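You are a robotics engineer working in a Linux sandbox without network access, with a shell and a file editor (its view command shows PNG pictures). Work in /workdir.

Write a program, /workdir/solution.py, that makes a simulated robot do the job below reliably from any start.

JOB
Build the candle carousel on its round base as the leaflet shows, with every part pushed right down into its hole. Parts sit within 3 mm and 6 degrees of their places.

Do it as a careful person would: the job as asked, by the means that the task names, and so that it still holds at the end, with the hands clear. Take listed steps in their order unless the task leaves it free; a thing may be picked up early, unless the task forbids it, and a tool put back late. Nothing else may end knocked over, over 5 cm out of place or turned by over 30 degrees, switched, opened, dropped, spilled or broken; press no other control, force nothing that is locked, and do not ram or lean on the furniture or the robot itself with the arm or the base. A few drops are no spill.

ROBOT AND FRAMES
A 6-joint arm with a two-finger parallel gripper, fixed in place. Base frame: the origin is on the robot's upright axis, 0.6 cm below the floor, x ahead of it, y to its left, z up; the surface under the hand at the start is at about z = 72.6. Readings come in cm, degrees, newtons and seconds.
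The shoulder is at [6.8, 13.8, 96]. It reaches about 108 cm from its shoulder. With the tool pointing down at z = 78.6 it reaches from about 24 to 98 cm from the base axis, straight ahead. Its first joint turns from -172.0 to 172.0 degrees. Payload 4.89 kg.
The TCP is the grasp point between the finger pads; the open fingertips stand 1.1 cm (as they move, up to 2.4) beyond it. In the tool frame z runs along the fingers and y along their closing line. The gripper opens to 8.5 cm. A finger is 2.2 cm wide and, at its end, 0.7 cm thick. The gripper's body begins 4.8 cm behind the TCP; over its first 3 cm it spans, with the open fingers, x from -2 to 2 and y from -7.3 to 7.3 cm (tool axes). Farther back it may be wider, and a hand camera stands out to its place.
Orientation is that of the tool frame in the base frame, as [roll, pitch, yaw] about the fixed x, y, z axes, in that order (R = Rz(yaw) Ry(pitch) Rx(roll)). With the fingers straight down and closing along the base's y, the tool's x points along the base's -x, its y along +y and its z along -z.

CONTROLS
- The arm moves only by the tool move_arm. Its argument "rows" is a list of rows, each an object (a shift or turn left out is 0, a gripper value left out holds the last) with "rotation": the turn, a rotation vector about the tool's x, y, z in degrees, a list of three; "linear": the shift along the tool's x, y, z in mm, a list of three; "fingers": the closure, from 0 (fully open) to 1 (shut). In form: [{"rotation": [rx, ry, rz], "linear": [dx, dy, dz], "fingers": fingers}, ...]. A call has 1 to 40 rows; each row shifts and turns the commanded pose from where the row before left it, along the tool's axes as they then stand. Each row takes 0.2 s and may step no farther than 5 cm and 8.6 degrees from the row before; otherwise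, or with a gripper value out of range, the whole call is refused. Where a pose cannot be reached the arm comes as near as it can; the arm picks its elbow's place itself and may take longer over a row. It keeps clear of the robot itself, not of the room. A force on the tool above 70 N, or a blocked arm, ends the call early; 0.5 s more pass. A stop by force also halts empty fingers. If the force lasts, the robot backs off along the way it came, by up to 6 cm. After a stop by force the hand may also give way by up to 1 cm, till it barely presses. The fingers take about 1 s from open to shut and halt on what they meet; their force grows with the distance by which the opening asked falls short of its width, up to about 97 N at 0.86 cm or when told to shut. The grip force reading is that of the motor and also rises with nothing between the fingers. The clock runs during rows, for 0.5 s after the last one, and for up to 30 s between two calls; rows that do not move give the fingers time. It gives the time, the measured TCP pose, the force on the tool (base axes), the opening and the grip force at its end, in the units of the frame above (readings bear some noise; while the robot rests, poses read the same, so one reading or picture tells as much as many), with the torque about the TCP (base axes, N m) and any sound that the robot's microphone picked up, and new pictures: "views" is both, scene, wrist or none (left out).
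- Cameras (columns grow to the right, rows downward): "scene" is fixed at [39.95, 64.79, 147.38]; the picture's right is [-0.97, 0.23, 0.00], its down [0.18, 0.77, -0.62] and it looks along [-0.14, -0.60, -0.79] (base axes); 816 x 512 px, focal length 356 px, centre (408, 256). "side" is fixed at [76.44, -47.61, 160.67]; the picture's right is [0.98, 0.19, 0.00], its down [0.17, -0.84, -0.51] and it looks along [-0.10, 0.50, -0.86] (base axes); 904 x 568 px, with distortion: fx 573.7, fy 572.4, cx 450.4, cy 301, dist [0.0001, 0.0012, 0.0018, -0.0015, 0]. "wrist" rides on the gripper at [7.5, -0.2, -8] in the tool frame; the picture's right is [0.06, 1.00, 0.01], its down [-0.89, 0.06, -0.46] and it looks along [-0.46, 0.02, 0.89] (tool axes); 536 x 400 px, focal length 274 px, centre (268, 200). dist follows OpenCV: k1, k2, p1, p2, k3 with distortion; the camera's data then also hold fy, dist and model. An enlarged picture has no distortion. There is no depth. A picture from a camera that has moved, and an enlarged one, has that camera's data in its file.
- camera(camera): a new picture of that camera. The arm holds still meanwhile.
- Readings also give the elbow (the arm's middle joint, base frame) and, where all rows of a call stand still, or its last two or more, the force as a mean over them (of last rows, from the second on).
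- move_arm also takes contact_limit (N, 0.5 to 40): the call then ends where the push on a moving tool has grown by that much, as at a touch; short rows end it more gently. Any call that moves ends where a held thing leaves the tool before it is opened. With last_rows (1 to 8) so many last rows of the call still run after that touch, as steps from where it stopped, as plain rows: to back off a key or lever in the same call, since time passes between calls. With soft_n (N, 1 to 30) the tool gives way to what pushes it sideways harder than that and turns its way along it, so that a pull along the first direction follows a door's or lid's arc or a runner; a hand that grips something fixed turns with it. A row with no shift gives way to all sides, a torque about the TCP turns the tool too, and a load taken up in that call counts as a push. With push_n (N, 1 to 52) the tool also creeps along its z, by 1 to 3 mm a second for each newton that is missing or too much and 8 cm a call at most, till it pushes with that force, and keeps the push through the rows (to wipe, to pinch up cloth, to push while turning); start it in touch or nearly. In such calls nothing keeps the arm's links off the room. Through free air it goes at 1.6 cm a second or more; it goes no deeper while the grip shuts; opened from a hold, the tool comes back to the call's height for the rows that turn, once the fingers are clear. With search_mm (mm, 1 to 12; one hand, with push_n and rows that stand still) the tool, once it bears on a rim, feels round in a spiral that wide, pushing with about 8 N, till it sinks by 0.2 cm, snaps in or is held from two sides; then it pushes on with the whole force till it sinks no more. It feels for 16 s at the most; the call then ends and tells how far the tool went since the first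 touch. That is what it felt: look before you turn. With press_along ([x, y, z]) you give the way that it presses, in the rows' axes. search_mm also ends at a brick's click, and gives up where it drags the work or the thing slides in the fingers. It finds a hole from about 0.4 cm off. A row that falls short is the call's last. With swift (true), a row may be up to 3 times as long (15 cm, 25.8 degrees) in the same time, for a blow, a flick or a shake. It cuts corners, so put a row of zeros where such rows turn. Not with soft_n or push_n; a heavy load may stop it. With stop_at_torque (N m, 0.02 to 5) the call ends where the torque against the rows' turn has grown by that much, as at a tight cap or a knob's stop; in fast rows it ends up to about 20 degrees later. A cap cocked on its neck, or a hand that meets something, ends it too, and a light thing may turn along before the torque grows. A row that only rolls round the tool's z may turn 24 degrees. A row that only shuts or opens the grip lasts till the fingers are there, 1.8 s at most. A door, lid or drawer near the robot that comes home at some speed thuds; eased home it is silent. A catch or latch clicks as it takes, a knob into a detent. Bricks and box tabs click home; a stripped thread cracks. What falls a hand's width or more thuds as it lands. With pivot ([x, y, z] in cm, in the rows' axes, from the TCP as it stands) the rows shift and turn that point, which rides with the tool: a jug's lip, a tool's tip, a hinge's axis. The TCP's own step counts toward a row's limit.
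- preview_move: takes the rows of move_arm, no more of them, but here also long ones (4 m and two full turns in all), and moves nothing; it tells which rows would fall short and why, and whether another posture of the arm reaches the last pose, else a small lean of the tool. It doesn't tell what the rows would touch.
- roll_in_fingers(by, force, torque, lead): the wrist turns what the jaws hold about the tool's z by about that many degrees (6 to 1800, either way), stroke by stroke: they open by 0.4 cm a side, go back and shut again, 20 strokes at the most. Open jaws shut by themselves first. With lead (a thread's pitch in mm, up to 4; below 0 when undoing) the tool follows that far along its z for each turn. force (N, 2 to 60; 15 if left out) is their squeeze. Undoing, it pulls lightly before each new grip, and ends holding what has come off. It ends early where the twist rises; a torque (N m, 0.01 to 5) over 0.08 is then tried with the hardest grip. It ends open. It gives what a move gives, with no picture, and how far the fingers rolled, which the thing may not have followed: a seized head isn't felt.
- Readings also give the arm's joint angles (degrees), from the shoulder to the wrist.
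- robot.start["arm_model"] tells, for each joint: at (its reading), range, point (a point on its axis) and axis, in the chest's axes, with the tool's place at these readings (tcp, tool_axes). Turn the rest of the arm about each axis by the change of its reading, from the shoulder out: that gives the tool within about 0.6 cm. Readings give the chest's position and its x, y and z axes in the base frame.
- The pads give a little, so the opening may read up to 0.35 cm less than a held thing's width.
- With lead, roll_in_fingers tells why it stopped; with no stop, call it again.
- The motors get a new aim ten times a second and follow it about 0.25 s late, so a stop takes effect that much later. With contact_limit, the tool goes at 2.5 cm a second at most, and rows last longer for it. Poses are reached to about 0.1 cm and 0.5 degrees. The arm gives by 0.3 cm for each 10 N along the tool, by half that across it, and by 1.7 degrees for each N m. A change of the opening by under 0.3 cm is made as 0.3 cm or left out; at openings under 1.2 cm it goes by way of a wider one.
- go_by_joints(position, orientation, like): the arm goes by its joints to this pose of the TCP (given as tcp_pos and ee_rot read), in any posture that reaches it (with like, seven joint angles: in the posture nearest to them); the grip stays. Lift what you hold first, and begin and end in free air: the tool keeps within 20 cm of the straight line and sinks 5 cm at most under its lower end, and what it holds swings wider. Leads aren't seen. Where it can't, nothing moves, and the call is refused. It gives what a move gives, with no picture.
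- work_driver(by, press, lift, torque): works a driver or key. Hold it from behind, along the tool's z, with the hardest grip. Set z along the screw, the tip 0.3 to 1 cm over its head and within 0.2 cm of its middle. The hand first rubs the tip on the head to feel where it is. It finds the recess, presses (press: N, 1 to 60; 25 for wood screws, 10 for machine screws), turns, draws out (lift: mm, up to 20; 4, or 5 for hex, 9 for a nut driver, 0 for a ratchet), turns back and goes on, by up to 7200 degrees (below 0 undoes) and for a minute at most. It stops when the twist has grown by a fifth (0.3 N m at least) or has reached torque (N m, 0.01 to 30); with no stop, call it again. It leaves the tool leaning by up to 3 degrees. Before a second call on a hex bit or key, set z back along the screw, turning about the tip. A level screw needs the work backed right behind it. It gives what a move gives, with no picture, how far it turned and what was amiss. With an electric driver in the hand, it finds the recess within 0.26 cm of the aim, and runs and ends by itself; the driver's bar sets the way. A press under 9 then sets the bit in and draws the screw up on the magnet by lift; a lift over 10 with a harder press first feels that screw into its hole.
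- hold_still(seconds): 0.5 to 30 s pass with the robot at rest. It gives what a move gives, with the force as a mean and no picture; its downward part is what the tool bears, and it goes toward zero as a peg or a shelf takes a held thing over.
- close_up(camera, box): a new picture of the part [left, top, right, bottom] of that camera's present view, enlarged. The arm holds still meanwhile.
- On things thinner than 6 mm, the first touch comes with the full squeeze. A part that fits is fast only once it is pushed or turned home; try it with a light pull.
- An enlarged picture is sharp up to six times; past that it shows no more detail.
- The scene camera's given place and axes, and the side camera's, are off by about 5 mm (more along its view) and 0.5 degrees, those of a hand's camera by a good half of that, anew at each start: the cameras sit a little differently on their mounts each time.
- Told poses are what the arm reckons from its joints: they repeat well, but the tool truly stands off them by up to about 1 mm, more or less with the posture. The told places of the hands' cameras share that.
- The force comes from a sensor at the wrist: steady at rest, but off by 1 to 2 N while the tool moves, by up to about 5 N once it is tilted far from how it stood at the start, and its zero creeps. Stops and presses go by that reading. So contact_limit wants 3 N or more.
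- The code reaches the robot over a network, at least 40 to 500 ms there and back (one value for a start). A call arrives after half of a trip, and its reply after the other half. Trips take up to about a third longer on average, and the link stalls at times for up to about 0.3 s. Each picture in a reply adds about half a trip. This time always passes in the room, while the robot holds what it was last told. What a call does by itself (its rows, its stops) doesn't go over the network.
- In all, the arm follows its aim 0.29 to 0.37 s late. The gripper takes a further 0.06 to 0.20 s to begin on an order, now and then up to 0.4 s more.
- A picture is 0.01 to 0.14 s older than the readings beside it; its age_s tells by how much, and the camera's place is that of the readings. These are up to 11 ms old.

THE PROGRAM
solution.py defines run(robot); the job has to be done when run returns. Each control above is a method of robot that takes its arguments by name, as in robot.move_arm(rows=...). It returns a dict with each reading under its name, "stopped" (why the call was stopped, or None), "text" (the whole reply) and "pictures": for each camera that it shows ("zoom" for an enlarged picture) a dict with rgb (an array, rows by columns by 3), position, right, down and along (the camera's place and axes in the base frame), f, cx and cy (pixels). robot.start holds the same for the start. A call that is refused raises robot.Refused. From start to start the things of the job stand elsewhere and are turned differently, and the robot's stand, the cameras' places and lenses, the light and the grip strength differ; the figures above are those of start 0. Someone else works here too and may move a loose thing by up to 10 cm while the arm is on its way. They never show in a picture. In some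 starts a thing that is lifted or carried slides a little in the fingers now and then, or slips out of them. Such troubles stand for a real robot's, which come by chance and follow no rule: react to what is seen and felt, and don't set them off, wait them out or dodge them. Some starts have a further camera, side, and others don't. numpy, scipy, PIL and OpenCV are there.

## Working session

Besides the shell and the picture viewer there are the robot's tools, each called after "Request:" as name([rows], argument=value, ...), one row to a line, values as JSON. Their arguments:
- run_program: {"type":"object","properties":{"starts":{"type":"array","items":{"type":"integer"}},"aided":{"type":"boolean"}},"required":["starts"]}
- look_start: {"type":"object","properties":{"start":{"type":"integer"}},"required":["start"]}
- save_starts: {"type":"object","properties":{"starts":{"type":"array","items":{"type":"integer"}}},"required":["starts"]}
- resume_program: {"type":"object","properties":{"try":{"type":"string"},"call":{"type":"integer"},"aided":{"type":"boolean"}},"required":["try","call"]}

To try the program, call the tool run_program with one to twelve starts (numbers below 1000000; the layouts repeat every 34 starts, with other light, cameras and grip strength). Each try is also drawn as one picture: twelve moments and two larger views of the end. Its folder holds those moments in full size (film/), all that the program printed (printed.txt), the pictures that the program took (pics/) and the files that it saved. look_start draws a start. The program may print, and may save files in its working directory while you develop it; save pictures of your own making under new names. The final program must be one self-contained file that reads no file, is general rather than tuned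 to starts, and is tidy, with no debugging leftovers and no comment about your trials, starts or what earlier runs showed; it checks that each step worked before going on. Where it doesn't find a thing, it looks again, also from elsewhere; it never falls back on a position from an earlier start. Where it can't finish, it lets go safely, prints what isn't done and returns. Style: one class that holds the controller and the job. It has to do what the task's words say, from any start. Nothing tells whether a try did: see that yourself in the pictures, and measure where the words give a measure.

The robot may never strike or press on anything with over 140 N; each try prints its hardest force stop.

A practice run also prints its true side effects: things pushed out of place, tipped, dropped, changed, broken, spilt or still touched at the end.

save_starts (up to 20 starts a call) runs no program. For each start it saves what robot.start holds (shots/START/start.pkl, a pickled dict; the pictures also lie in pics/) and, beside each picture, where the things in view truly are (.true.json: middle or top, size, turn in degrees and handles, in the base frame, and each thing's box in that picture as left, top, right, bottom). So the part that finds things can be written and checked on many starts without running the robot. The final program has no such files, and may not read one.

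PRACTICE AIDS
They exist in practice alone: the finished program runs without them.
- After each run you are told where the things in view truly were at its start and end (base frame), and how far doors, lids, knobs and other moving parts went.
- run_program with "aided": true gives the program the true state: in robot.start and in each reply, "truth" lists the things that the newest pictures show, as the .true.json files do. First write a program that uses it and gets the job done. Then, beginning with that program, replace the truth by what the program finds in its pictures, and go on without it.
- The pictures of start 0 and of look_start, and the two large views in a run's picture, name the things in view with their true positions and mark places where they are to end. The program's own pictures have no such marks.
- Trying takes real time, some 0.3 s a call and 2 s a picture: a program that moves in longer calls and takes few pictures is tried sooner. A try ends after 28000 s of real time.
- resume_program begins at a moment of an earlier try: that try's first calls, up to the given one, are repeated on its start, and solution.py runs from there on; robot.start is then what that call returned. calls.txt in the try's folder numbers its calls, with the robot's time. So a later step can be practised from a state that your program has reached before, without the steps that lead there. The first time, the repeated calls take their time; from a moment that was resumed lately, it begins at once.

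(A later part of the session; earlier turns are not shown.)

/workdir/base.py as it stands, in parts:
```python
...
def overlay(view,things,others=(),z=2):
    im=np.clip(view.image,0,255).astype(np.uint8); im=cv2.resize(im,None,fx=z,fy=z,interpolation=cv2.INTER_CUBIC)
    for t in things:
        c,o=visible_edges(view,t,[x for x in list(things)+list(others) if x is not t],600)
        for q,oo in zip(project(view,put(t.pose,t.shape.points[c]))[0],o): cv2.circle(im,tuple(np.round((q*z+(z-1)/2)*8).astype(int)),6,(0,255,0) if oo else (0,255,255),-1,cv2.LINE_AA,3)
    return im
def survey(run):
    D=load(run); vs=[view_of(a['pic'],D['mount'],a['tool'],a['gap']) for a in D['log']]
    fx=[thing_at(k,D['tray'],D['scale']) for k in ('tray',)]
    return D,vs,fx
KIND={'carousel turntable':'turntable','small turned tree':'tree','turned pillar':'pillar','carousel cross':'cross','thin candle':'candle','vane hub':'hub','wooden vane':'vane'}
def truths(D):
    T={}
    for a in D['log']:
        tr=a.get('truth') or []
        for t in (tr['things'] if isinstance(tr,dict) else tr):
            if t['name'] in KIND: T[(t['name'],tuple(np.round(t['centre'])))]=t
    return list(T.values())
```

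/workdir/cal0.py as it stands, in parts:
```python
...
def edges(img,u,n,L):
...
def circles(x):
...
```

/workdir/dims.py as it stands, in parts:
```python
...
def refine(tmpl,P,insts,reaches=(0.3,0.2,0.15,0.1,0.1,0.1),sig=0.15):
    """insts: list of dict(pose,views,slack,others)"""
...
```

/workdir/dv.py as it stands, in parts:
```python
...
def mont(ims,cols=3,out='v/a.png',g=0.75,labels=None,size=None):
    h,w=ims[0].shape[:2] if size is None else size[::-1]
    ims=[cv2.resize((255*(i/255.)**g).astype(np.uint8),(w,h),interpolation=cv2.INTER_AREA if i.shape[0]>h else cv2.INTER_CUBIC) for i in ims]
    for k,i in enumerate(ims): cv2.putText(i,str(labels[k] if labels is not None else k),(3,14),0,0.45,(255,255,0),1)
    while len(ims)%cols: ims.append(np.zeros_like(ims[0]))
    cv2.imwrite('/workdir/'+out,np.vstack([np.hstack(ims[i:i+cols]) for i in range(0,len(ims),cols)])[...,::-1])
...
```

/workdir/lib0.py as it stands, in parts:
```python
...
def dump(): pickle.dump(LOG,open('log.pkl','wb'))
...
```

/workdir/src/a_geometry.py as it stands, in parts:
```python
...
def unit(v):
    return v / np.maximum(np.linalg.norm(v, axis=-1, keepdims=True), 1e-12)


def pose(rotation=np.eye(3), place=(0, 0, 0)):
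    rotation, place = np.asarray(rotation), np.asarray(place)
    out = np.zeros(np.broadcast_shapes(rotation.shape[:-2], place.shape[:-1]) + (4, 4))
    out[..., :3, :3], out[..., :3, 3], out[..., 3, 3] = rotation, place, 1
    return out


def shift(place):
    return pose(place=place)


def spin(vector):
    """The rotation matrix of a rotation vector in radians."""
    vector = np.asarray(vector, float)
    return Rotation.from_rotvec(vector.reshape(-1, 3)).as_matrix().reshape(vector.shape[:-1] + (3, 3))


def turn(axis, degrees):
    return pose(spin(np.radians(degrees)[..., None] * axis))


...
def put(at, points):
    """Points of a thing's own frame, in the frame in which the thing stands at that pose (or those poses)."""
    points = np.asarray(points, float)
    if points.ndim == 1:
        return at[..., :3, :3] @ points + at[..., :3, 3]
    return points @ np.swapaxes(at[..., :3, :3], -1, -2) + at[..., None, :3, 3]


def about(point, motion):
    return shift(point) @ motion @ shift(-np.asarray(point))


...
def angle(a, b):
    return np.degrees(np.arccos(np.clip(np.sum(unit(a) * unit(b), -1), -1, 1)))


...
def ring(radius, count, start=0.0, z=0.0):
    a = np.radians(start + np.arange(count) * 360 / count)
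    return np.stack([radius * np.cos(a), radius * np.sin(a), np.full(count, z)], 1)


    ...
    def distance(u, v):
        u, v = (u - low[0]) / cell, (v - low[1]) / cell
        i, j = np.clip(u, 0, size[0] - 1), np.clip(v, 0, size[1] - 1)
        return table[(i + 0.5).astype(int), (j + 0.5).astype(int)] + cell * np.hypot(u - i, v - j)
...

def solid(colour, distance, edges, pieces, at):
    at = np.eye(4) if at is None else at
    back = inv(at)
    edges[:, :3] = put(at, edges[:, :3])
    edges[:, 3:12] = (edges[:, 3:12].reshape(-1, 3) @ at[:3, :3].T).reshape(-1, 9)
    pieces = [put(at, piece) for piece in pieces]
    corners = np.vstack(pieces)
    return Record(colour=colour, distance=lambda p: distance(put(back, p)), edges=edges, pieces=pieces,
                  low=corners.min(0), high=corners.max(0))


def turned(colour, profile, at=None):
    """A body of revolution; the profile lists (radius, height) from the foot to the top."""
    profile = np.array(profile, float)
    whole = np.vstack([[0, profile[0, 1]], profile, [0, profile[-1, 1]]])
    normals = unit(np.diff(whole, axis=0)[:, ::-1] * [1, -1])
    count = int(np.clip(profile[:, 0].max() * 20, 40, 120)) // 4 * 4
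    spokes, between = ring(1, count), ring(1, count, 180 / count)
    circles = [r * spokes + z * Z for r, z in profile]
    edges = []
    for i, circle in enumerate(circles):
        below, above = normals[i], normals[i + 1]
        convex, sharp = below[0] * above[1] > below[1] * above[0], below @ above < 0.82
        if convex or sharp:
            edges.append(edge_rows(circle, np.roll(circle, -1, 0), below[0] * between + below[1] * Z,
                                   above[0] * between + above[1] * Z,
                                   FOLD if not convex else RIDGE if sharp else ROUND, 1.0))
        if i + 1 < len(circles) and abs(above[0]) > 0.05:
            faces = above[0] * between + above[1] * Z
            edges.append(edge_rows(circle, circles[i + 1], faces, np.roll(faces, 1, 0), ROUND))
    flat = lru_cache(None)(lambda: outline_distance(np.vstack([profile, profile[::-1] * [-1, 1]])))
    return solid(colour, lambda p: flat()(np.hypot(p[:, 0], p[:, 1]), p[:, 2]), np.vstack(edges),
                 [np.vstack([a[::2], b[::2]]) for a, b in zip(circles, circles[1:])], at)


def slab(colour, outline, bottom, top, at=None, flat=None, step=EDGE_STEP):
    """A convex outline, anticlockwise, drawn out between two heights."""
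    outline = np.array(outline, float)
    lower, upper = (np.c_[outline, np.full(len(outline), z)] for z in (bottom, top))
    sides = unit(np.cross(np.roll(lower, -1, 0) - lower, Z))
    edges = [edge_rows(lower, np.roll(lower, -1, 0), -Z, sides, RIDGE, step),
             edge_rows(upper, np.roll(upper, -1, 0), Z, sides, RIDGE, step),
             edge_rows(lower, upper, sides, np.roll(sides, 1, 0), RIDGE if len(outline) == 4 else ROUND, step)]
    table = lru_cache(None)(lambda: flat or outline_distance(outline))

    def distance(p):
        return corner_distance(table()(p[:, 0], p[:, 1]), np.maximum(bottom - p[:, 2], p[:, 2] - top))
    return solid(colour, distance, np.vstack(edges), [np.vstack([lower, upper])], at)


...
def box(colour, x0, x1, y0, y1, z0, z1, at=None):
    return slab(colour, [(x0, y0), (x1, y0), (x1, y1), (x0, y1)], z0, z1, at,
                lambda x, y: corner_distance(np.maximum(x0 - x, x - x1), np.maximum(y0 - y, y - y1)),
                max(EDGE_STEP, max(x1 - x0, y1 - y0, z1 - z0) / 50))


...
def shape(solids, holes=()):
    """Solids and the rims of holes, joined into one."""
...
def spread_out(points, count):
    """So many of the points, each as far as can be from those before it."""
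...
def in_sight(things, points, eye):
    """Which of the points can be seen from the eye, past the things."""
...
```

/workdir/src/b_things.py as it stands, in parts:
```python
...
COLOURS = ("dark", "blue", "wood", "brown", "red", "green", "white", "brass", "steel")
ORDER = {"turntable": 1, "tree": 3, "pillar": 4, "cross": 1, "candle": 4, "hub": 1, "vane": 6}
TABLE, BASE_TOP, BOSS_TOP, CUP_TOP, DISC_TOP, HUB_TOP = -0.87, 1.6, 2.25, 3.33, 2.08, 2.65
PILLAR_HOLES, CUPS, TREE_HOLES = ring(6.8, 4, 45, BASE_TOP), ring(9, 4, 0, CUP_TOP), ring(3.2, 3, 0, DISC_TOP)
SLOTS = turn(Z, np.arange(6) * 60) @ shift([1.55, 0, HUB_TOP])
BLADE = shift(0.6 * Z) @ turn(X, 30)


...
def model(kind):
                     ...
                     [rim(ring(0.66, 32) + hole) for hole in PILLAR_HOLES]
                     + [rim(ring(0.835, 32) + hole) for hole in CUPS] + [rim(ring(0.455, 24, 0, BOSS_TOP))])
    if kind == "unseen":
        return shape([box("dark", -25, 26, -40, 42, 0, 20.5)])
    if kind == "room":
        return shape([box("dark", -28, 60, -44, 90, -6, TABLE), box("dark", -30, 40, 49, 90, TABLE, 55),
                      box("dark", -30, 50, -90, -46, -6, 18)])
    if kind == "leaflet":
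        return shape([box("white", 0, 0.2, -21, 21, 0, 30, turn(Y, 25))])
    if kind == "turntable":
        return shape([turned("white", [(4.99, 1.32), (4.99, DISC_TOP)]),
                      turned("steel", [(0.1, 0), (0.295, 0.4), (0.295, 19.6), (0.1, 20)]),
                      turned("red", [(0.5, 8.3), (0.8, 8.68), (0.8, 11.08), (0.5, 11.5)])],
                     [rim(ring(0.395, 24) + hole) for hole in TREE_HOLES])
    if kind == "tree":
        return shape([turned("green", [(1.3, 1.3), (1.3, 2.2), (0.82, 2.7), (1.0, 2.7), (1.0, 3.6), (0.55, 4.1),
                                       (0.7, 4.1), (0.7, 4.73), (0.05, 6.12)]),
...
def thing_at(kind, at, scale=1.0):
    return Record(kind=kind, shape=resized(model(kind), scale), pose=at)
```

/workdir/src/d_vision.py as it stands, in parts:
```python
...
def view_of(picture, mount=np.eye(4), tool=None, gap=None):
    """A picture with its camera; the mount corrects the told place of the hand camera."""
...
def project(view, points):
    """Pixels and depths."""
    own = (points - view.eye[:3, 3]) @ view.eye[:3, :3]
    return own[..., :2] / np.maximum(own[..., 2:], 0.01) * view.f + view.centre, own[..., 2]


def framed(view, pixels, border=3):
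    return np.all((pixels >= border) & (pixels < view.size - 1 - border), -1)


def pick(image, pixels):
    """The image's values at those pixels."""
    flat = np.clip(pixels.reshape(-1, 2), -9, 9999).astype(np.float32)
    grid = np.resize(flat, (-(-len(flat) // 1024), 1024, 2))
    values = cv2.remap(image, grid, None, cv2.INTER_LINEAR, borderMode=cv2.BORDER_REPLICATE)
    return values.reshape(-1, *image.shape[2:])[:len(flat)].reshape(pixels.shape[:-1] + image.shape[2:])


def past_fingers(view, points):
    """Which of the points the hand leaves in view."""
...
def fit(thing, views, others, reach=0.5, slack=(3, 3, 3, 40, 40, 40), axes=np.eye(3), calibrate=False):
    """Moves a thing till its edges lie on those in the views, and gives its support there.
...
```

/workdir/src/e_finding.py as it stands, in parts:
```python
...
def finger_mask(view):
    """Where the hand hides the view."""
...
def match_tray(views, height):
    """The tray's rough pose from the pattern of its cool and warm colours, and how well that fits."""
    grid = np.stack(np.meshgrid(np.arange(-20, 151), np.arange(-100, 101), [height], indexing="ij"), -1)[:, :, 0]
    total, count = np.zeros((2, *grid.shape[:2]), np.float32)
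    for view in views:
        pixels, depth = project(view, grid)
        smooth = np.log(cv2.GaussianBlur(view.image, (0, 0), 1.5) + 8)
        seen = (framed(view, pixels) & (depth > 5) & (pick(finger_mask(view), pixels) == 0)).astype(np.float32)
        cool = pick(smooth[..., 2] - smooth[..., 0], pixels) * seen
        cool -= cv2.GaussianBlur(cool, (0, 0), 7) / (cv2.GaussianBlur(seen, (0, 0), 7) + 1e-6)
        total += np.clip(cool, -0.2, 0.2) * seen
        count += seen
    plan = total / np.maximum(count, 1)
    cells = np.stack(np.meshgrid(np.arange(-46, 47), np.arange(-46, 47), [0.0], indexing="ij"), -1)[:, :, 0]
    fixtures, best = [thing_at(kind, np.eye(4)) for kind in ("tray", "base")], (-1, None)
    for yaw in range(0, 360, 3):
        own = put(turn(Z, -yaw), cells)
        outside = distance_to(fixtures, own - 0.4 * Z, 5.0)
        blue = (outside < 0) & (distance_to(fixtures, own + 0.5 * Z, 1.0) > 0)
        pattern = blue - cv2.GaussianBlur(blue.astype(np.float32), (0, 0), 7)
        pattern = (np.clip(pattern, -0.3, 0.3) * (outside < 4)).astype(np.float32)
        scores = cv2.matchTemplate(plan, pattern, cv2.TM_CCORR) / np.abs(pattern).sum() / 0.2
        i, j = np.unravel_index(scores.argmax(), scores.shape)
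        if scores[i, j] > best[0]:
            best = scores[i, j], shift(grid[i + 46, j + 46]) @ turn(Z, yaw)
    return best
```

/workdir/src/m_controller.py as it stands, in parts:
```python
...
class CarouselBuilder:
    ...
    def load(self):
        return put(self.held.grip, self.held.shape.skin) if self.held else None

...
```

View /workdir/v/a.png

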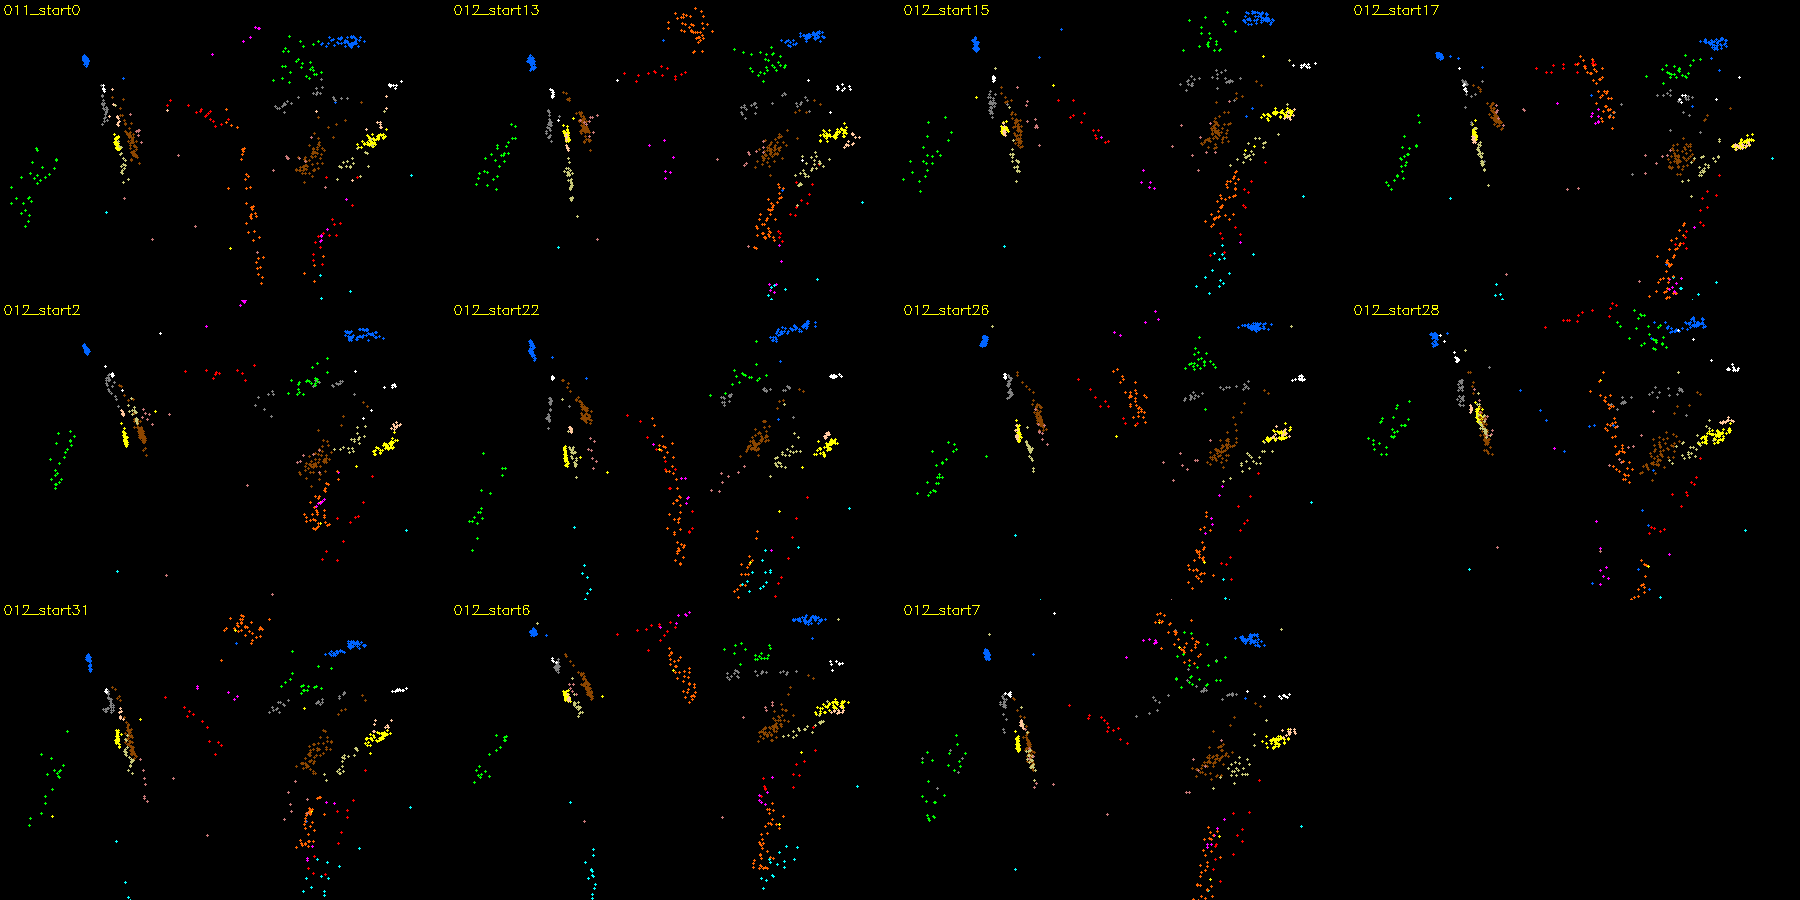

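View /workdir/v/b.png

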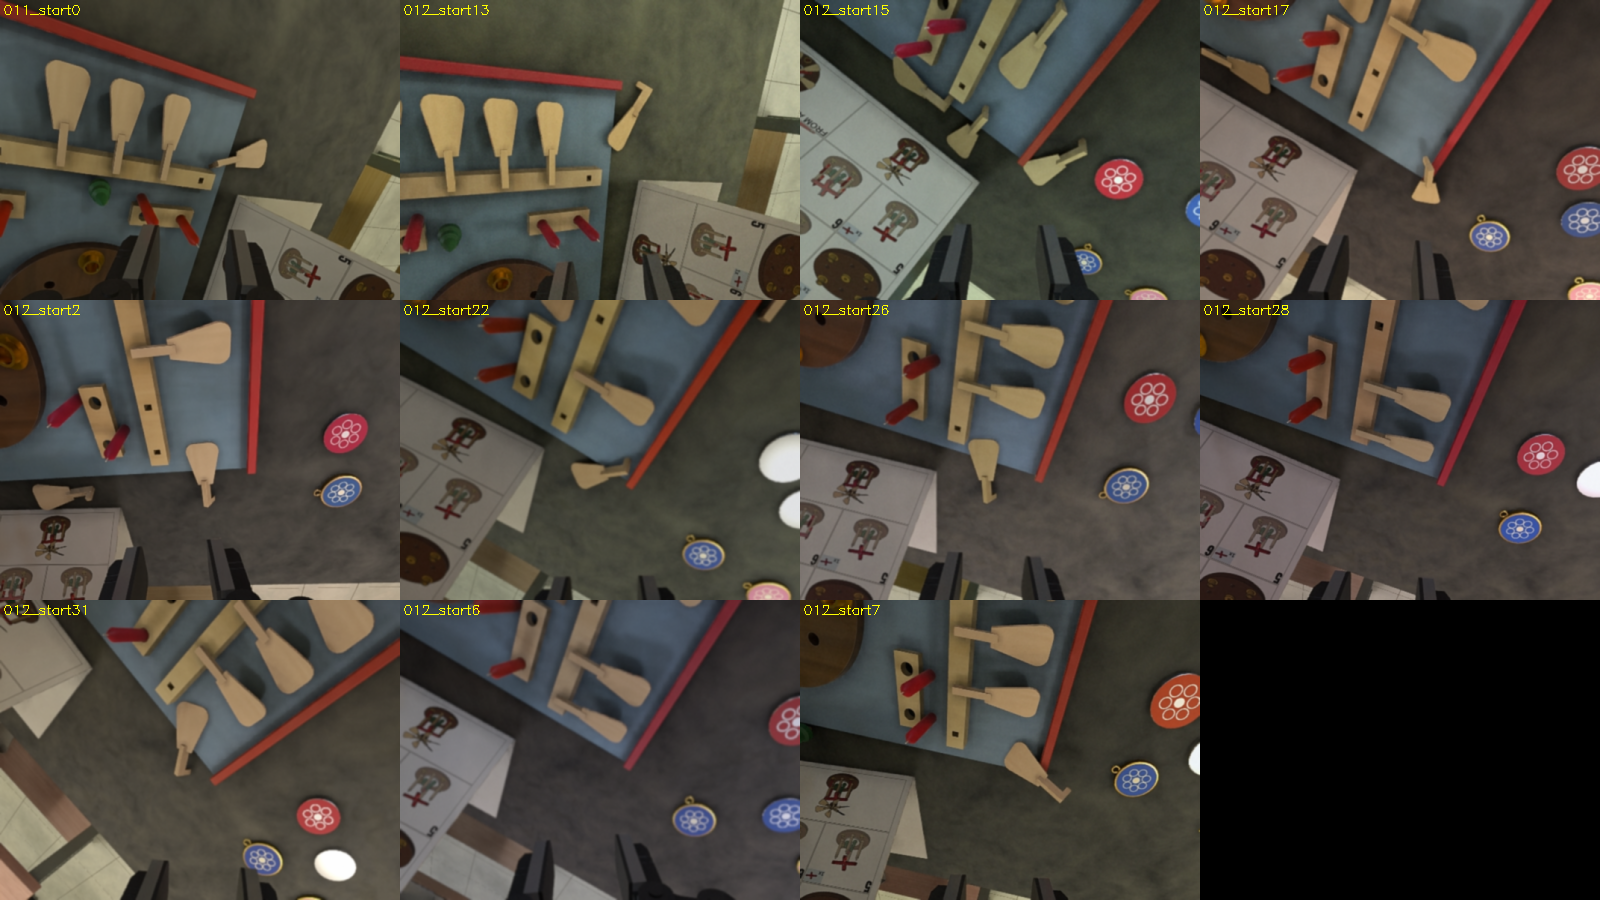

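```bash
cd /workdir && python3 - <<'E'
s=open('/workdir/src/e_finding.py').read()
s=s.replace('[thing_at(kind, np.eye(4)) for kind in ("tray", "base")]','[thing_at("tray", np.eye(4))]')
s+='''

def palette_of(views, tray):
    """How the bare table, the racks and the base look in this light (logarithms of red, green and blue)."""
    line = np.linspace(-1, 1, 25)[:, None]
    spots = {"table": np.vstack([line * 30 * Y + [19, 0, TABLE], line * 15 * X + [0, 40, TABLE]]),
             "wood": line * 15 * X + [-2, 22.75, 2.2], "brown": ring(5, 24, 0, BASE_TOP)}
    palette = {}
    for name, points in spots.items():
        pixels = [project(view, put(tray.pose, points * tray.shape.scale))[0] for view in views]
        palette[name] = np.median(np.log(np.vstack([pick(view.image, own)[framed(view, own)]
                                                    for view, own in zip(views, pixels)]) + 4), 0)
    return Record(**palette)


def colours_in(view, palette):
    """For each colour of the parts, how surely each pixel shows it (0 to 255)."""
    def over(value, level, soft):
        return np.clip(0.5 + (value - level) / (2 * soft), 0, 1)

    r, g, b = np.moveaxis(np.log(view.image + 4) - palette.table, 2, 0)
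    wood, brown, light = palette.wood - palette.table, palette.brown - palette.table, (r + g + b) / 3
    red = over(r - g, 0.52, 0.12)
    warm = over(r - b + light / 4, (wood[0] - wood[2] + wood.mean() / 4) / 2, 0.08) * (1 - red)
    maps = {"red": red, "green": over(g - r, 0.2, 0.08) * over(g - b, -0.05, 0.08),
            "wood": warm * over(light, brown.mean() - 0.1, 0.25),
            "brown": over(r - g, (brown[0] - brown[1]) * 0.45, 0.05) * (1 - red) * (1 - over(light, wood.mean() - 0.15, 0.2)),
            "white": over(light, 0.35, 0.15) * over(r - b, -0.27, 0.06) * (1 - over(r - b, 0.17, 0.08))}
    return {COLOURS.index(name): (255 * value).astype(np.uint8) for name, value in maps.items()}


def covered(view, things):
    """Where the things' solids show in the view: a mask for each colour."""
    masks = {}
    for thing in things:
        for s in thing.shape.solids:
            if s.colour not in ("dark", "blue"):
                pixels, depth = project(view, put(thing.pose, s.skin * thing.shape.scale))
                if (depth > 3).sum() > 2:
                    hull = cv2.convexHull(pixels[depth > 3].round().astype(np.int32))
                    mask = masks.setdefault("print" if thing.kind == "leaflet" else s.colour, np.zeros(view.size[::-1], np.uint8))
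                    cv2.fillConvexPoly(mask, hull, 1)
                    cv2.polylines(mask, [hull], True, 1, int(0.3 * view.f / max(np.median(depth), 10)) + 3)
    return masks


def evidence_for(colours, views, known, tray):
    """A function that tells, from -1 to 1, whether points show a colour that the known things don't account for."""
    alike = {"wood": ("wood", "brown", "brass", "print"), "brown": ("wood", "brown", "brass", "red", "print"),
             "white": ("white", "print"), "red": ("red", "print"), "green": ("green",)}
    maps = []
    for view in views:
        masks, free = covered(view, known), 1 - finger_mask(view)
        pixels, depth = project(view, put(tray.pose, TABLE_TOP))
        table = cv2.fillConvexPoly(0 * free, cv2.convexHull(pixels[depth > 2].astype(np.int32)), 1) if any(depth > 2) else 0 * free
        own = {}
        for name in colours:
            value = view.colours[COLOURS.index(name)] / np.float32(127.5) - 1
            for other, mask in masks.items():
                value = np.where(mask, 0 if other in alike[name] else np.maximum(value, 0), value)
            own[name] = (value if name in ("red", "green") else np.where(table, value, np.minimum(value, 0))) * free
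        maps.append(own)

    def evidence(name, points):
        flat = points.reshape(-1, 3).astype(np.float32)
        total, count = np.zeros((2, len(flat)), np.float32)
        for view, own in zip(views, maps):
            x, y, z = view.eye[:3, :3].T.astype(np.float32) @ (flat - view.eye[:3, 3].astype(np.float32)).T
            z = np.maximum(z, 0.01) / float(view.f)
            u, v = x / z + float(view.centre[0] + 0.5), y / z + float(view.centre[1] + 0.5)
            inside = np.flatnonzero((u >= 0) & (u < view.size[0]) & (v >= 0) & (v < view.size[1]))
            value = own[name][v[inside].astype(int), u[inside].astype(int)]
            total[inside] += value
            count[inside] += np.abs(value)
        return (total / (count + min(len(views) / 4, 1.0))).reshape(points.shape[:-1])
    return evidence


@lru_cache(None)
def probes(kind):
    """Points in a part, by colour: a few deep inside and many just under the surface; and the turns to try."""
    solids = [s for s in model(kind).solids if s.colour not in ("brass", "steel") and (s.high - s.low).max() > 1.2]
    sizes = np.array([np.linalg.norm(s.high - s.low) for s in solids])
    core, shell = [], []
    for s, share in zip(solids, sizes / sizes.sum()):
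        inward = s.skin.mean(0) - s.skin
        core.append((s.colour, (s.skin + 0.35 * inward)[:max(round(10 * share), 1)]))
        shell.append((s.colour, spread_out(s.edges[:, :3] - 0.1 * unit(s.edges[:, 6:9] + s.edges[:, 9:12]), round(70 * share))))
    heights = np.linspace(1, -1, 400)
    leans = turn(Z, np.arange(400) * 137.5) @ turn(Y, np.degrees(np.arccos(heights)))
    if kind == "vane":
        yaw, pitch, roll = np.array(list(product(range(0, 360, 10), range(-36, 37, 12), range(0, 360, 20)))).T
        leans = turn(Z, yaw) @ turn(Y, pitch) @ turn(X, roll)
    if kind == "cross":
        leans = (leans[:100, None] @ turn(Z, np.arange(0, 90, 9))).reshape(-1, 4, 4)
    return core, shell, leans


def colour_score(evidence, points, poses, scale):
    return np.concatenate([evidence(name, put(poses, own * scale)) for name, own in points], -1).mean(-1)


def climb(score, poses, centre, reach, degrees, axes=np.eye(3), free=np.ones(6)):
    """Improves each pose by random steps that grow shorter."""
    chance = np.random.default_rng(0)
    for share in np.geomspace(1, 0.15, 9):
        steps = chance.normal(size=(len(poses), 24, 6)) * share * free * np.repeat([reach, np.radians(degrees)], 3)
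        steps[:, 0] = 0
        trials = (shift(steps[..., :3] @ axes.T) @ about(put(poses, centre)[:, None], pose(spin(steps[..., 3:] @ axes.T)))
                  @ poses[:, None])
        scores = score(trials)
        poses = trials[np.arange(len(poses)), scores.argmax(1)]
    order = np.argsort(-scores.max(1))
    return poses[order], scores.max(1)[order]


def distinct(kind, poses, count, least):
    """The first so many poses that differ from those before them."""
    form = model(kind)
    marks = put(poses, {"vane": form.skin[:6], "cross": [0 * Z, 8 * Z]}.get(kind, [0 * Z, 2 * form.middle[2] * Z]))
    left, chosen = np.arange(len(poses)), []
    while len(left) and len(chosen) < count:
        chosen.append(left[0])
        left = left[np.linalg.norm(marks[left] - marks[left[0]], axis=2).max(1) > least]
    return chosen


def match_holes(thing, views, others):
    """Turns the turntable or the hub about its axis till its holes lie on the dark spots in the views."""
    holes = {"turntable": TREE_HOLES, "hub": SLOTS[:, :3, 3]}.get(thing.kind)
    if holes is None:
        return
    poses = thing.pose @ turn(Z, np.arange(-180, 180, 6) / len(holes))
    spots = put(poses, (holes[:, None] + ring(0.25, 4, 45)).reshape(-1, 3) * thing.shape.scale).reshape(-1, 3)
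    dark = np.zeros(len(spots))
    for view in views:
        pixels = project(view, spots)[0]
        seen = framed(view, pixels) & past_fingers(view, spots)
        seen &= in_sight([thing, *others], spots + 0.1 * thing.pose[:3, 2], view.eye[:3, 3])
        if seen.mean() > 0.15:
            light = np.log(pick(view.image, pixels[seen]).mean(1) + 4)
            dark[seen] += np.clip(np.percentile(light, 70) - light, 0, 0.7)
    thing.pose = poses[ndimage.gaussian_filter1d(dark.reshape(len(poses), -1).sum(1), 1.5, mode="wrap").argmax()]


def showing(views, thing):
    return [view for view in views if framed(view, project(view, put(thing.pose, thing.shape.skin[:20]))[0]).mean() > 0.3]


def find_parts(kind, count, views, known, tray, region):
    """Up to so many parts of a kind in the region (its two corners in the tray's frame) besides the known things."""
    (core, shell, turns), scale, found = probes(kind), tray.shape.scale, []
    main, anchor = core[0][0], model(kind).solids[0].skin.mean(0) * scale
    spots = put(tray.pose, np.stack(np.meshgrid(*(np.arange(*ends, 0.6) for ends in zip(*region))), -1).reshape(-1, 3))
    for _ in range(count + 4):
        evidence = evidence_for({name for name, _ in core}, views, known + found, tray)
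        values = evidence(main, spots)
        spots, values = spots[values > 0.3], values[values > 0.3]
        if len(spots) < 3 or len(found) == count:
            break
        best = np.argsort(-values)[:1500]
        crowd = (np.linalg.norm(spots[best, None] - spots[best], axis=2) < 1.6) @ values[best] ** 3
        away = np.linalg.norm(spots - spots[best[crowd.argmax()]], axis=1)
        seeds = spots[np.argsort(away / model(kind).radius - values)[:min(150000 // len(turns), 200)]]
        poses = (shift(seeds)[:, None] @ (turns @ shift(-anchor))).reshape(-1, 4, 4)
        poses = poses[np.argsort(-colour_score(evidence, core, poses, scale))[:4000]]
        poses = poses[np.argsort(-colour_score(evidence, shell, poses, scale))]
        poses, scores = climb(lambda trials: colour_score(evidence, shell, trials, scale),
                              poses[distinct(kind, poses, 24, 1.0)], anchor, 0.35, 7)
        trials = []
        for index in distinct(kind, poses, 5, 0.7):
            if scores[index] > max(scores[0] - 0.25, 0.05):
                trials += [thing_at(kind, poses[index] @ flip, scale) for flip in twins(kind, scale)]
        for trial in trials:
            trial.merit = fit(trial, showing(views, trial)[-8:], known + found, 0.7).support
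            trial.merit += 0.3 * colour_score(evidence, shell, trial.pose, scale)
        part = max(trials, key=lambda trial: trial.merit, default=None)
        DBG and print(kind, scores[0].round(2), np.round([t.merit for t in trials], 2))
        if part and part.merit > 0.6:
            found.append(part)
        else:
            spots = spots[away > 3]
    return found


def twins(kind, scale):
    """Turns after which a part looks nearly as before."""
    flips = {"vane": about(0.6 * scale * Z, turn(X, 180)), "pillar": about(8 * scale * Z, turn(X, 180)),
             "candle": about(3.85 * scale * Z, turn(X, 180)), "hub": about(1.32 * scale * Z, turn(X, 180))}
    return [np.eye(4), flips[kind]] if kind in flips else [np.eye(4)]


def find_leaflet(views, tray):
    """The leaflet, from where its lower and side edges stand out against the dark table."""
    x, y, yaw = np.array(list(product(np.arange(16, 32, 0.8), range(-16, 17), np.arange(-14, 15, 2.0)))).T
    poses = tray.pose @ shift(np.c_[x, y, 0 * x + TABLE]) @ turn(Z, yaw)
    border = [(0, y, 0) for y in np.linspace(-19, 19, 9)] + [(0, y, z) for y in (-21, 21) for z in (2, 5, 8)]
    inward = np.array([Z] * 9 + [Y] * 3 + [-Y] * 3) * 0.9
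    evidence = evidence_for({"white"}, views, [tray], tray)
    inner, outer = (evidence("white", put(poses @ LEAFLET_LEAN, border + step)) for step in (inward, -inward))
    leaflet = thing_at("leaflet", poses[(inner - outer).mean(1).argmax()])
    leaflet.merit = fit(leaflet, views, [], 1.5, (2, 2, 0.05, 0, 0, 4)).support
    return leaflet
'''
open('/workdir/src/e_finding.py','w').write(s)
s=open('/workdir/src/b_things.py').read()
s=s.replace('''BLADE = shift(0.6 * Z) @ turn(X, 30)
''','''BLADE, LEAFLET_LEAN = shift(0.6 * Z) @ turn(X, 30), turn(Y, 25)
TABLE_TOP = np.array(list(product(np.linspace(-24.5, 42, 20), np.linspace(-39, 46, 24), [TABLE])))
''').replace('0, 30, turn(Y, 25))','0, 30, LEAFLET_LEAN)')
open('/workdir/src/b_things.py','w').write(s)
s=open('/workdir/src/a_geometry.py').read()
s=s.replace('def solid(colour, distance, edges, pieces, at):','def solid(colour, distance, edges, at):')
s=s.replace('''    pieces = [put(at, piece) for piece in pieces]
    corners = np.vstack(pieces)
    return Record(colour=colour, distance=lambda p: distance(put(back, p)), edges=edges, pieces=pieces,
                  low=corners.min(0), high=corners.max(0))''','''    return Record(colour=colour, distance=lambda p: distance(put(back, p)), edges=edges,
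                  skin=spread_out(edges[:, :3], 200), low=edges[:, :3].min(0), high=edges[:, :3].max(0))''')
s=s.replace('''np.vstack(edges),
                 [np.vstack([a[::2], b[::2]]) for a, b in zip(circles, circles[1:])], at)''','np.vstack(edges), at)').replace('np.vstack(edges), [np.vstack([lower, upper])], at)','np.vstack(edges), at)')
open('/workdir/src/a_geometry.py','w').write(s)
E
echo "DBG=0" >> base.py
cat > q7.py <<'E'
from base import *
import dims
dims.K=1
runs=sorted(os.path.basename(r) for r in glob.glob('runs/012_*'))
ims=[]
for run in runs[:6]:
    D,vs,fx=survey(run); pal=palette_of(vs,fx[0])
    for v in vs: v.colours=colours_in(v,pal)
    L=find_leaflet(vs,fx[0]); print(run,D['scale'],L.merit)
    st=pickle.load(open(f'shots/{run[9:]}/start.pkl','rb')); ex=[view_of(st['pictures'][n]) for n in ('side','scene')]
    dims.TR=D['tray']
    I=[dict(pose=L.pose,views=vs+ex,slack=(2,2,.02,0,0,4))]; P=dict(w=21,h=30,l=25)
    S=dims.refine('shape([box("white",0,.05,-w,w,0,h,turn(Y,l))])',P,I,(2.5,2,1.5,1,.7,.5),3)
    ims+=[overlay(v,[Record(shape=S,pose=I[0]['pose'])]) for v in (vs[11],ex[0])]
mont(ims,4,size=(450,336))
E
python3 q7.py | grep -v support
```

```text
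012_start13 0.9398906787858159 0.56570945626852
w=20.605, h=30.067, l=28.405?
[19.894 -0.674 -0.718] [ 0.  0. -5.]
012_start15 0.9422945517751371 0.7260269096791147
w=20.109, h=29.859, l=28.050?
[23.547  9.08  -0.702] [ 0.  0. -2.]
012_start17 0.9416324400311804 0.6580156638732731
w=20.046, h=30.879?, l=27.198?
[21.89   2.281 -0.721] [0.  0.  1.7]
012_start2 1.0006794666427463 0.6568690338825601
w=20.202, h=29.280?, l=24.436?
[23.418 -7.252 -0.826] [ 0.   0.  -0.6]
012_start22 0.9619991079160615 0.6213235344434769
w=20.258, h=28.620?, l=25.402?
[21.211 -0.79  -0.693] [0. 0. 5.]
012_start26 0.9696248384508827 0.6389060811299373
w=20.139, h=30.459?, l=28.934?
[22.926 -2.317 -0.702] [0.  0.  4.3]
```

View /workdir/v/a.png

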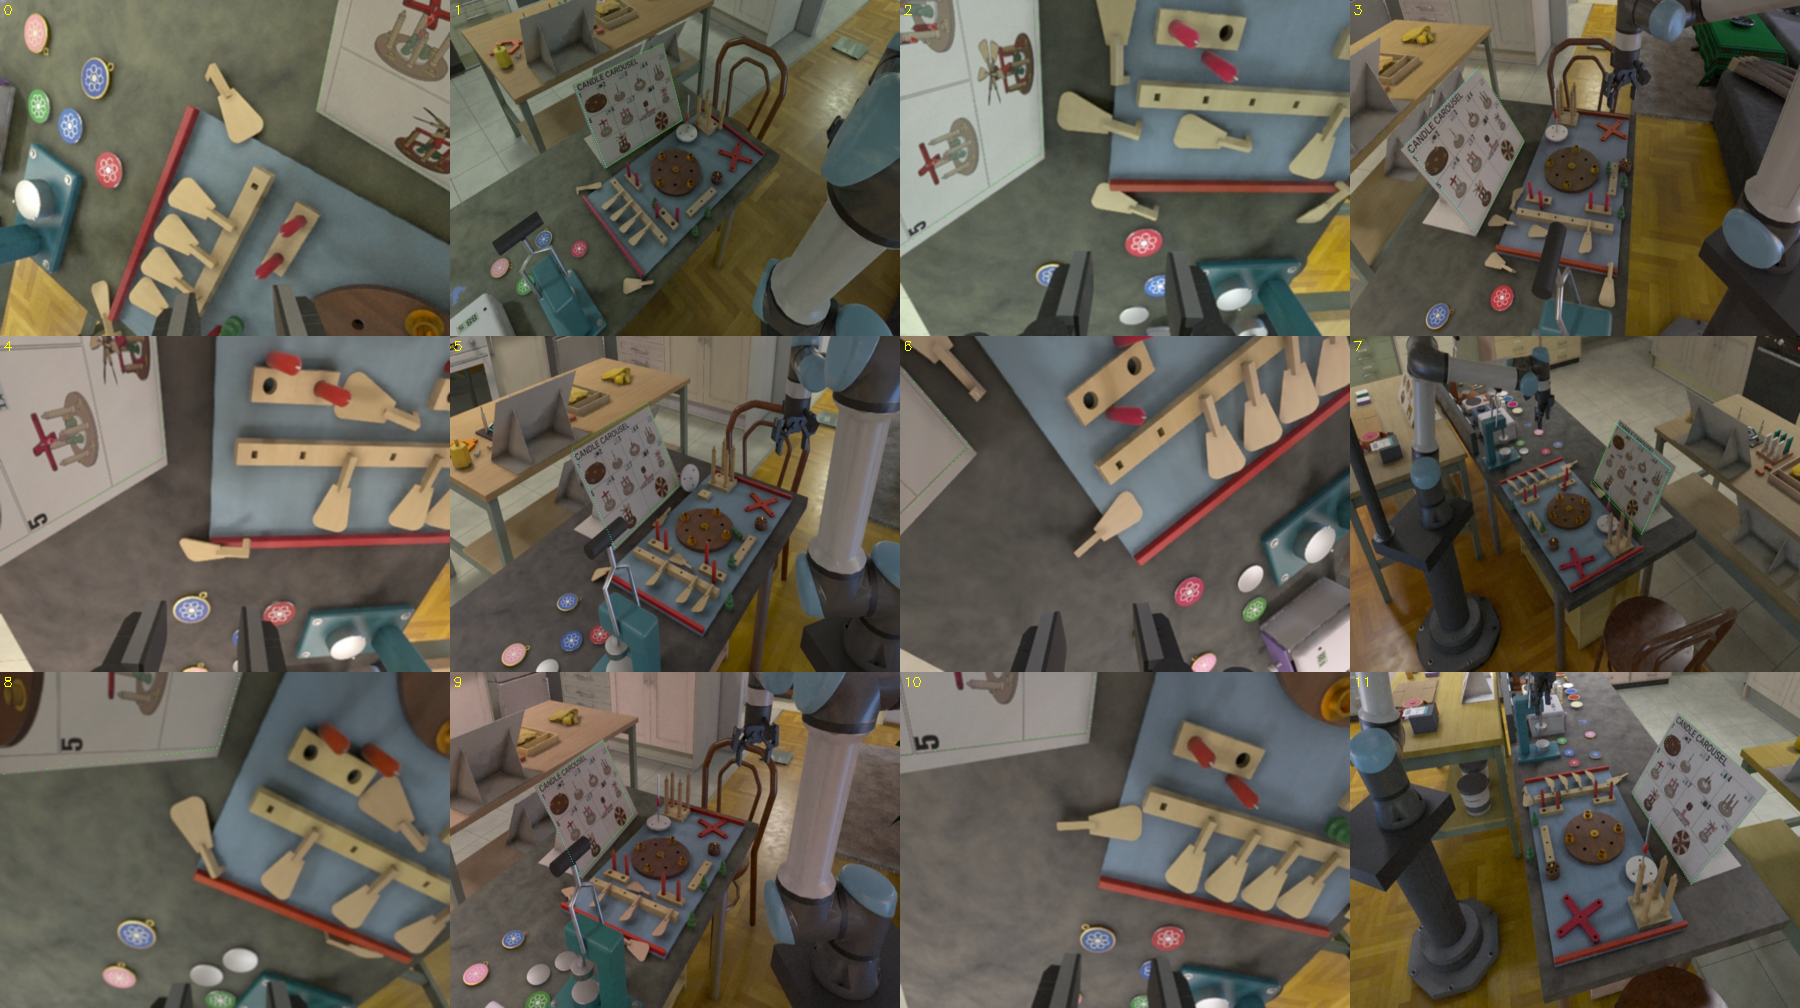

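```bash
cd /workdir && python3 - <<'E'
s=open('/workdir/src/e_finding.py').read()
s=s.replace('''    leaflet.merit = fit(leaflet, views, [], 1.5, (2, 2, 0.05, 0, 0, 4)).support
''','''    blank = [Record(**{**vars(view), "image": cv2.morphologyEx(view.image, cv2.MORPH_CLOSE, np.ones((11, 11))),
                       "grain": 4.0}) for view in views]
    leaflet.merit = fit(leaflet, blank, [], 1.5, (2, 2, 0, 0, 0, 4)).support
''')
open('/workdir/src/e_finding.py','w').write(s)
s=open('/workdir/q7.py').read()
s=s.replace("views=vs+ex,","views=[Record(**{**vars(v),'image':cv2.morphologyEx(v.image,cv2.MORPH_CLOSE,np.ones((11,11) if v.tool is not None else (3,3))),'grain':4.}) for v in vs+ex],").replace("h=30,l=25","h=32,l=29").replace("runs[:6]","runs[2:8]")
open('/workdir/q7.py','w').write(s)
E
python3 q7.py | grep -v support
```

```text
012_start17 0.9416324400311804 0.5658468957792436
w=21.066, h=30.992?, l=27.777?
[21.942  2.404 -0.808] [0.  0.  1.6]
012_start2 1.0006794666427463 0.5167560883834161
w=21.056, h=31.080?, l=28.443?
[23.283 -7.101 -0.833] [ 0.   0.  -1.3]
012_start22 0.9619991079160615 0.515015942371693
w=21.064, h=30.938?, l=28.365?
[21.263 -0.784 -0.787] [0. 0. 5.]
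012_start26 0.9696248384508827 0.5618560264809498
w=21.091, h=30.618?, l=26.606?
[23.02  -2.189 -0.816] [0.  0.  4.3]
012_start28 0.9954792277062982 0.673305312346537
w=21.264, h=30.026?, l=30.726?
[21.791 -1.206 -0.83 ] [ 0.   0.  -4.4]
012_start31 0.9981082161767532 0.4315782805753504
w=21.109, h=31.123?, l=27.788?
[20.491 -9.06  -0.814] [ 0.  0. -4.]
```

```bash
cd /workdir && sed -i 's/turn(Y, 25)/turn(Y, 28)/; s/box("white", 0, 0.2, -21, 21, 0, 30,/box("white", 0, 0.2, -21.1, 21.1, 0, 31.2,/' src/b_things.py && cat > q8.py <<'E'
from base import *
import base
runs=sys.argv[2:] or sorted(os.path.basename(r) for r in glob.glob('runs/012_*'))
base.DBG=int(sys.argv[1])
for run in runs:
    D,vs,fx=survey(run); t0=time.time(); pal=palette_of(vs,fx[0])
    for v in vs: v.colours=colours_in(v,pal)
    known=fx+[find_leaflet(vs,fx[0])]; parts=[]
    for kind in ('cross','turntable','tree','pillar','candle','vane','hub'):
        parts+=find_parts(kind,ORDER[kind],vs,known+parts,fx[0],((-27,-41,-.6),(32,45,9)))
    line=''
    for p in parts:
        oth=known+[q for q in parts if q is not p]; match_holes(p,vs,oth); p.merit=fit(p,showing(vs,p),oth,.3).support
    worst=0
    for t in truths(D):
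        kd=KIND[t['name']]; c=dict(candle=4*Z).get(kd,model(kd).middle)*D['scale']
        e=[np.linalg.norm(put(p.pose,c)-t['centre']) for p in parts if p.kind==kd]+[99]
        if min(e)>0.3: line+=f' BAD {kd} {min(e):.1f}'
        else: worst=max(worst,min(e))
    print(run,len(parts),'%.0fs'%(time.time()-t0),'worst %.2f'%worst,line,' '.join('%s%.0f'%(p.kind[:2],100*p.merit)+('/%d'%angle(p.pose[:3,2],Z) if angle(p.pose[:3,2],Z)>2 else '') for p in parts),flush=True)
    pickle.dump([(p.kind,p.pose) for p in known[1:]+parts],open(f'runs/{run}/parts.pkl','wb'))
E
python3 q8.py 1 012_start17
```

```text
cross 0.59 [0.37 0.37 0.42 0.41 0.9 ]
turntable 0.49 [0.84 0.25 0.24 0.23 0.24]
tree 0.63 [0.34 0.36 0.36 0.34 0.35]
tree 0.55 [0.49 0.49 0.48 0.37 0.37]
tree 0.61 [0.37 0.37 0.32 0.35 0.29]
tree 0.61 [0.37 0.39 0.36 0.37 0.34]
tree 0.61 [0.38 0.32 0.34 0.33 0.34]
tree 0.49 [0.36 0.35 0.32 0.28 0.2 ]
tree 0.49 [0.36 0.35 0.32 0.28 0.2 ]
pillar 0.47 [0.36 0.34 0.37 0.38 0.32 0.26 0.19 0.19 0.23 0.23]
pillar 0.52 [0.25 0.24 0.23 0.22 0.24 0.24 0.22 0.25 0.23 0.21]
pillar 0.6 [0.23 0.25 0.27 0.25 0.27 0.26 0.27 0.26 0.3  0.27]
pillar 0.49 [0.33 0.3  0.33 0.3  0.26 0.25 0.27 0.26 0.23 0.22]
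pillar 0.63 [0.44 0.42 0.42 0.42 0.44 0.44 0.43 0.43 0.42 0.43]
pillar 0.42 [0.23 0.22 0.24 0.24 0.24 0.23 0.23 0.23 0.23 0.22]
pillar 0.64 [0.55 0.53 0.59 0.58 0.53 0.54 0.53 0.53 0.49 0.49]
pillar 0.62 [0.42 0.42 0.43 0.42 0.37 0.38 0.4  0.4  0.31 0.28]
candle 0.9 [1.04 1.02 1.02 1.03 1.05 1.04 1.05 1.04 1.03 1.02]
candle 0.84 [0.95 0.94 0.94 0.96 0.96 0.95 0.94 0.96 0.74 0.87]
candle 0.68 [0.26 0.27 0.26 0.26 0.26 0.24 0.26 0.28 0.3  0.31]
candle 0.8 [0.93 0.92 0.93 0.93 0.93 0.92 0.78 0.86 0.7  0.68]
candle 0.6 [0.24 0.2  0.24 0.44 0.27 0.27 0.23 0.22 0.22 0.23]
candle 0.67 [0.38 0.27 0.27 0.31 0.31 0.25 0.24 0.46 0.16 0.16]
candle 0.66 [0.35 0.3  0.29 0.34 0.26 0.31 0.32 0.34 0.29 0.29]
candle 0.81 [0.91 0.91 0.91 0.91 0.91 0.9  0.91 0.91 0.91 0.91]
vane 0.64 [1.02 0.96 0.96 1.02 0.35 0.4  0.47 0.46 0.46 0.45]
vane 0.63 [0.3  0.28 0.88 0.93 0.29 0.29 0.94 0.88 0.88 0.94]
vane 0.68 [0.29 0.29 0.31 0.3  0.31 0.33 0.31 0.29 0.31 0.31]
vane 0.64 [0.88 0.93 0.39 0.28 0.93 0.88 0.93 0.88 0.35 0.33]
vane 0.65 [0.85 0.85 0.85 0.85 0.85 0.85 0.84 0.86 0.3  0.28]
vane 0.68 [0.4  0.34 0.37 0.31 0.4  0.33 0.37 0.33 0.4  0.34]
vane 0.65 [0.31 0.3  0.31 0.31 0.27 0.28 0.31 0.31 0.31 0.3 ]
vane 0.87 [0.98 0.86 0.98 0.86 0.86 0.98 0.98 0.86 0.98 0.86]
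vane 0.63 [0.32 0.29 0.3  0.29 0.29 0.28 0.33 0.3  0.3  0.29]
vane 0.54 [0.28 0.3  0.31 0.28 0.28 0.23 0.3  0.29 0.29 0.29]
hub 0.67 [0.45 0.42 0.4  0.41 0.41 0.4  0.37 0.39 0.42 0.38]
hub 0.64 [0.37 0.38 0.37 0.37 0.36 0.39 0.45 0.44 0.38 0.37]
hub 0.04 []
hub 0.04 []
hub 0.0 []
012_start17 11 106s worst 0.09  BAD tree 99.0 BAD tree 99.0 BAD tree 99.0 BAD pillar 99.0 BAD pillar 99.0 BAD pillar 99.0 BAD pillar 99.0 BAD candle 0.7 BAD candle 0.6 BAD hub 99.0 BAD vane 5.4 cr72 tu68/104 ca75 ca69 ca69/179 ca68/179 va78/31 va74/3 va72/3 va68/168 va72/46
```

```bash
cd /workdir && cat > q9.py <<'E'
from base import *
ims=[]
for run in sys.argv[1:]:
    D,vs,fx=survey(run); pal=palette_of(vs,fx[0]); print(pal.wood-pal.table,pal.brown-pal.table)
    for v in vs: v.colours=colours_in(v,pal)
    known=fx+[find_leaflet(vs,fx[0])]
    g=np.stack(np.meshgrid(np.arange(-27,32,.5),np.arange(45,-41,-.5),np.arange(-.6,9,.6)),-1)
    ev=evidence_for({'red','green','wood','brown','white'},vs,known,fx[0])
    for c in ('red','green','wood','brown','white'):
        ims.append(cv2.applyColorMap(np.clip(ev(c,put(fx[0].pose,g)).max(2)*255,0,255).astype(np.uint8),cv2.COLORMAP_JET)[...,::-1])
    n=sum(framed(v,project(v,put(fx[0].pose,g[:,:,3]))[0])&(pick(finger_mask(v),project(v,put(fx[0].pose,g[:,:,3]))[0])==0) for v in vs)
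    ims.append(cv2.applyColorMap(np.clip(n*25,0,255).astype(np.uint8),cv2.COLORMAP_JET)[...,::-1])
mont(ims,6,g=1,size=(236,344))
E
python3 q9.py 012_start17 012_start15 012_start6
```

```text
[1.016 0.945 0.695] [ 0.26  -0.009 -0.164]
[1.042 0.96  0.821] [ 0.144 -0.053 -0.168]
[1.003 0.939 0.754] [ 0.285  0.015 -0.116]
```

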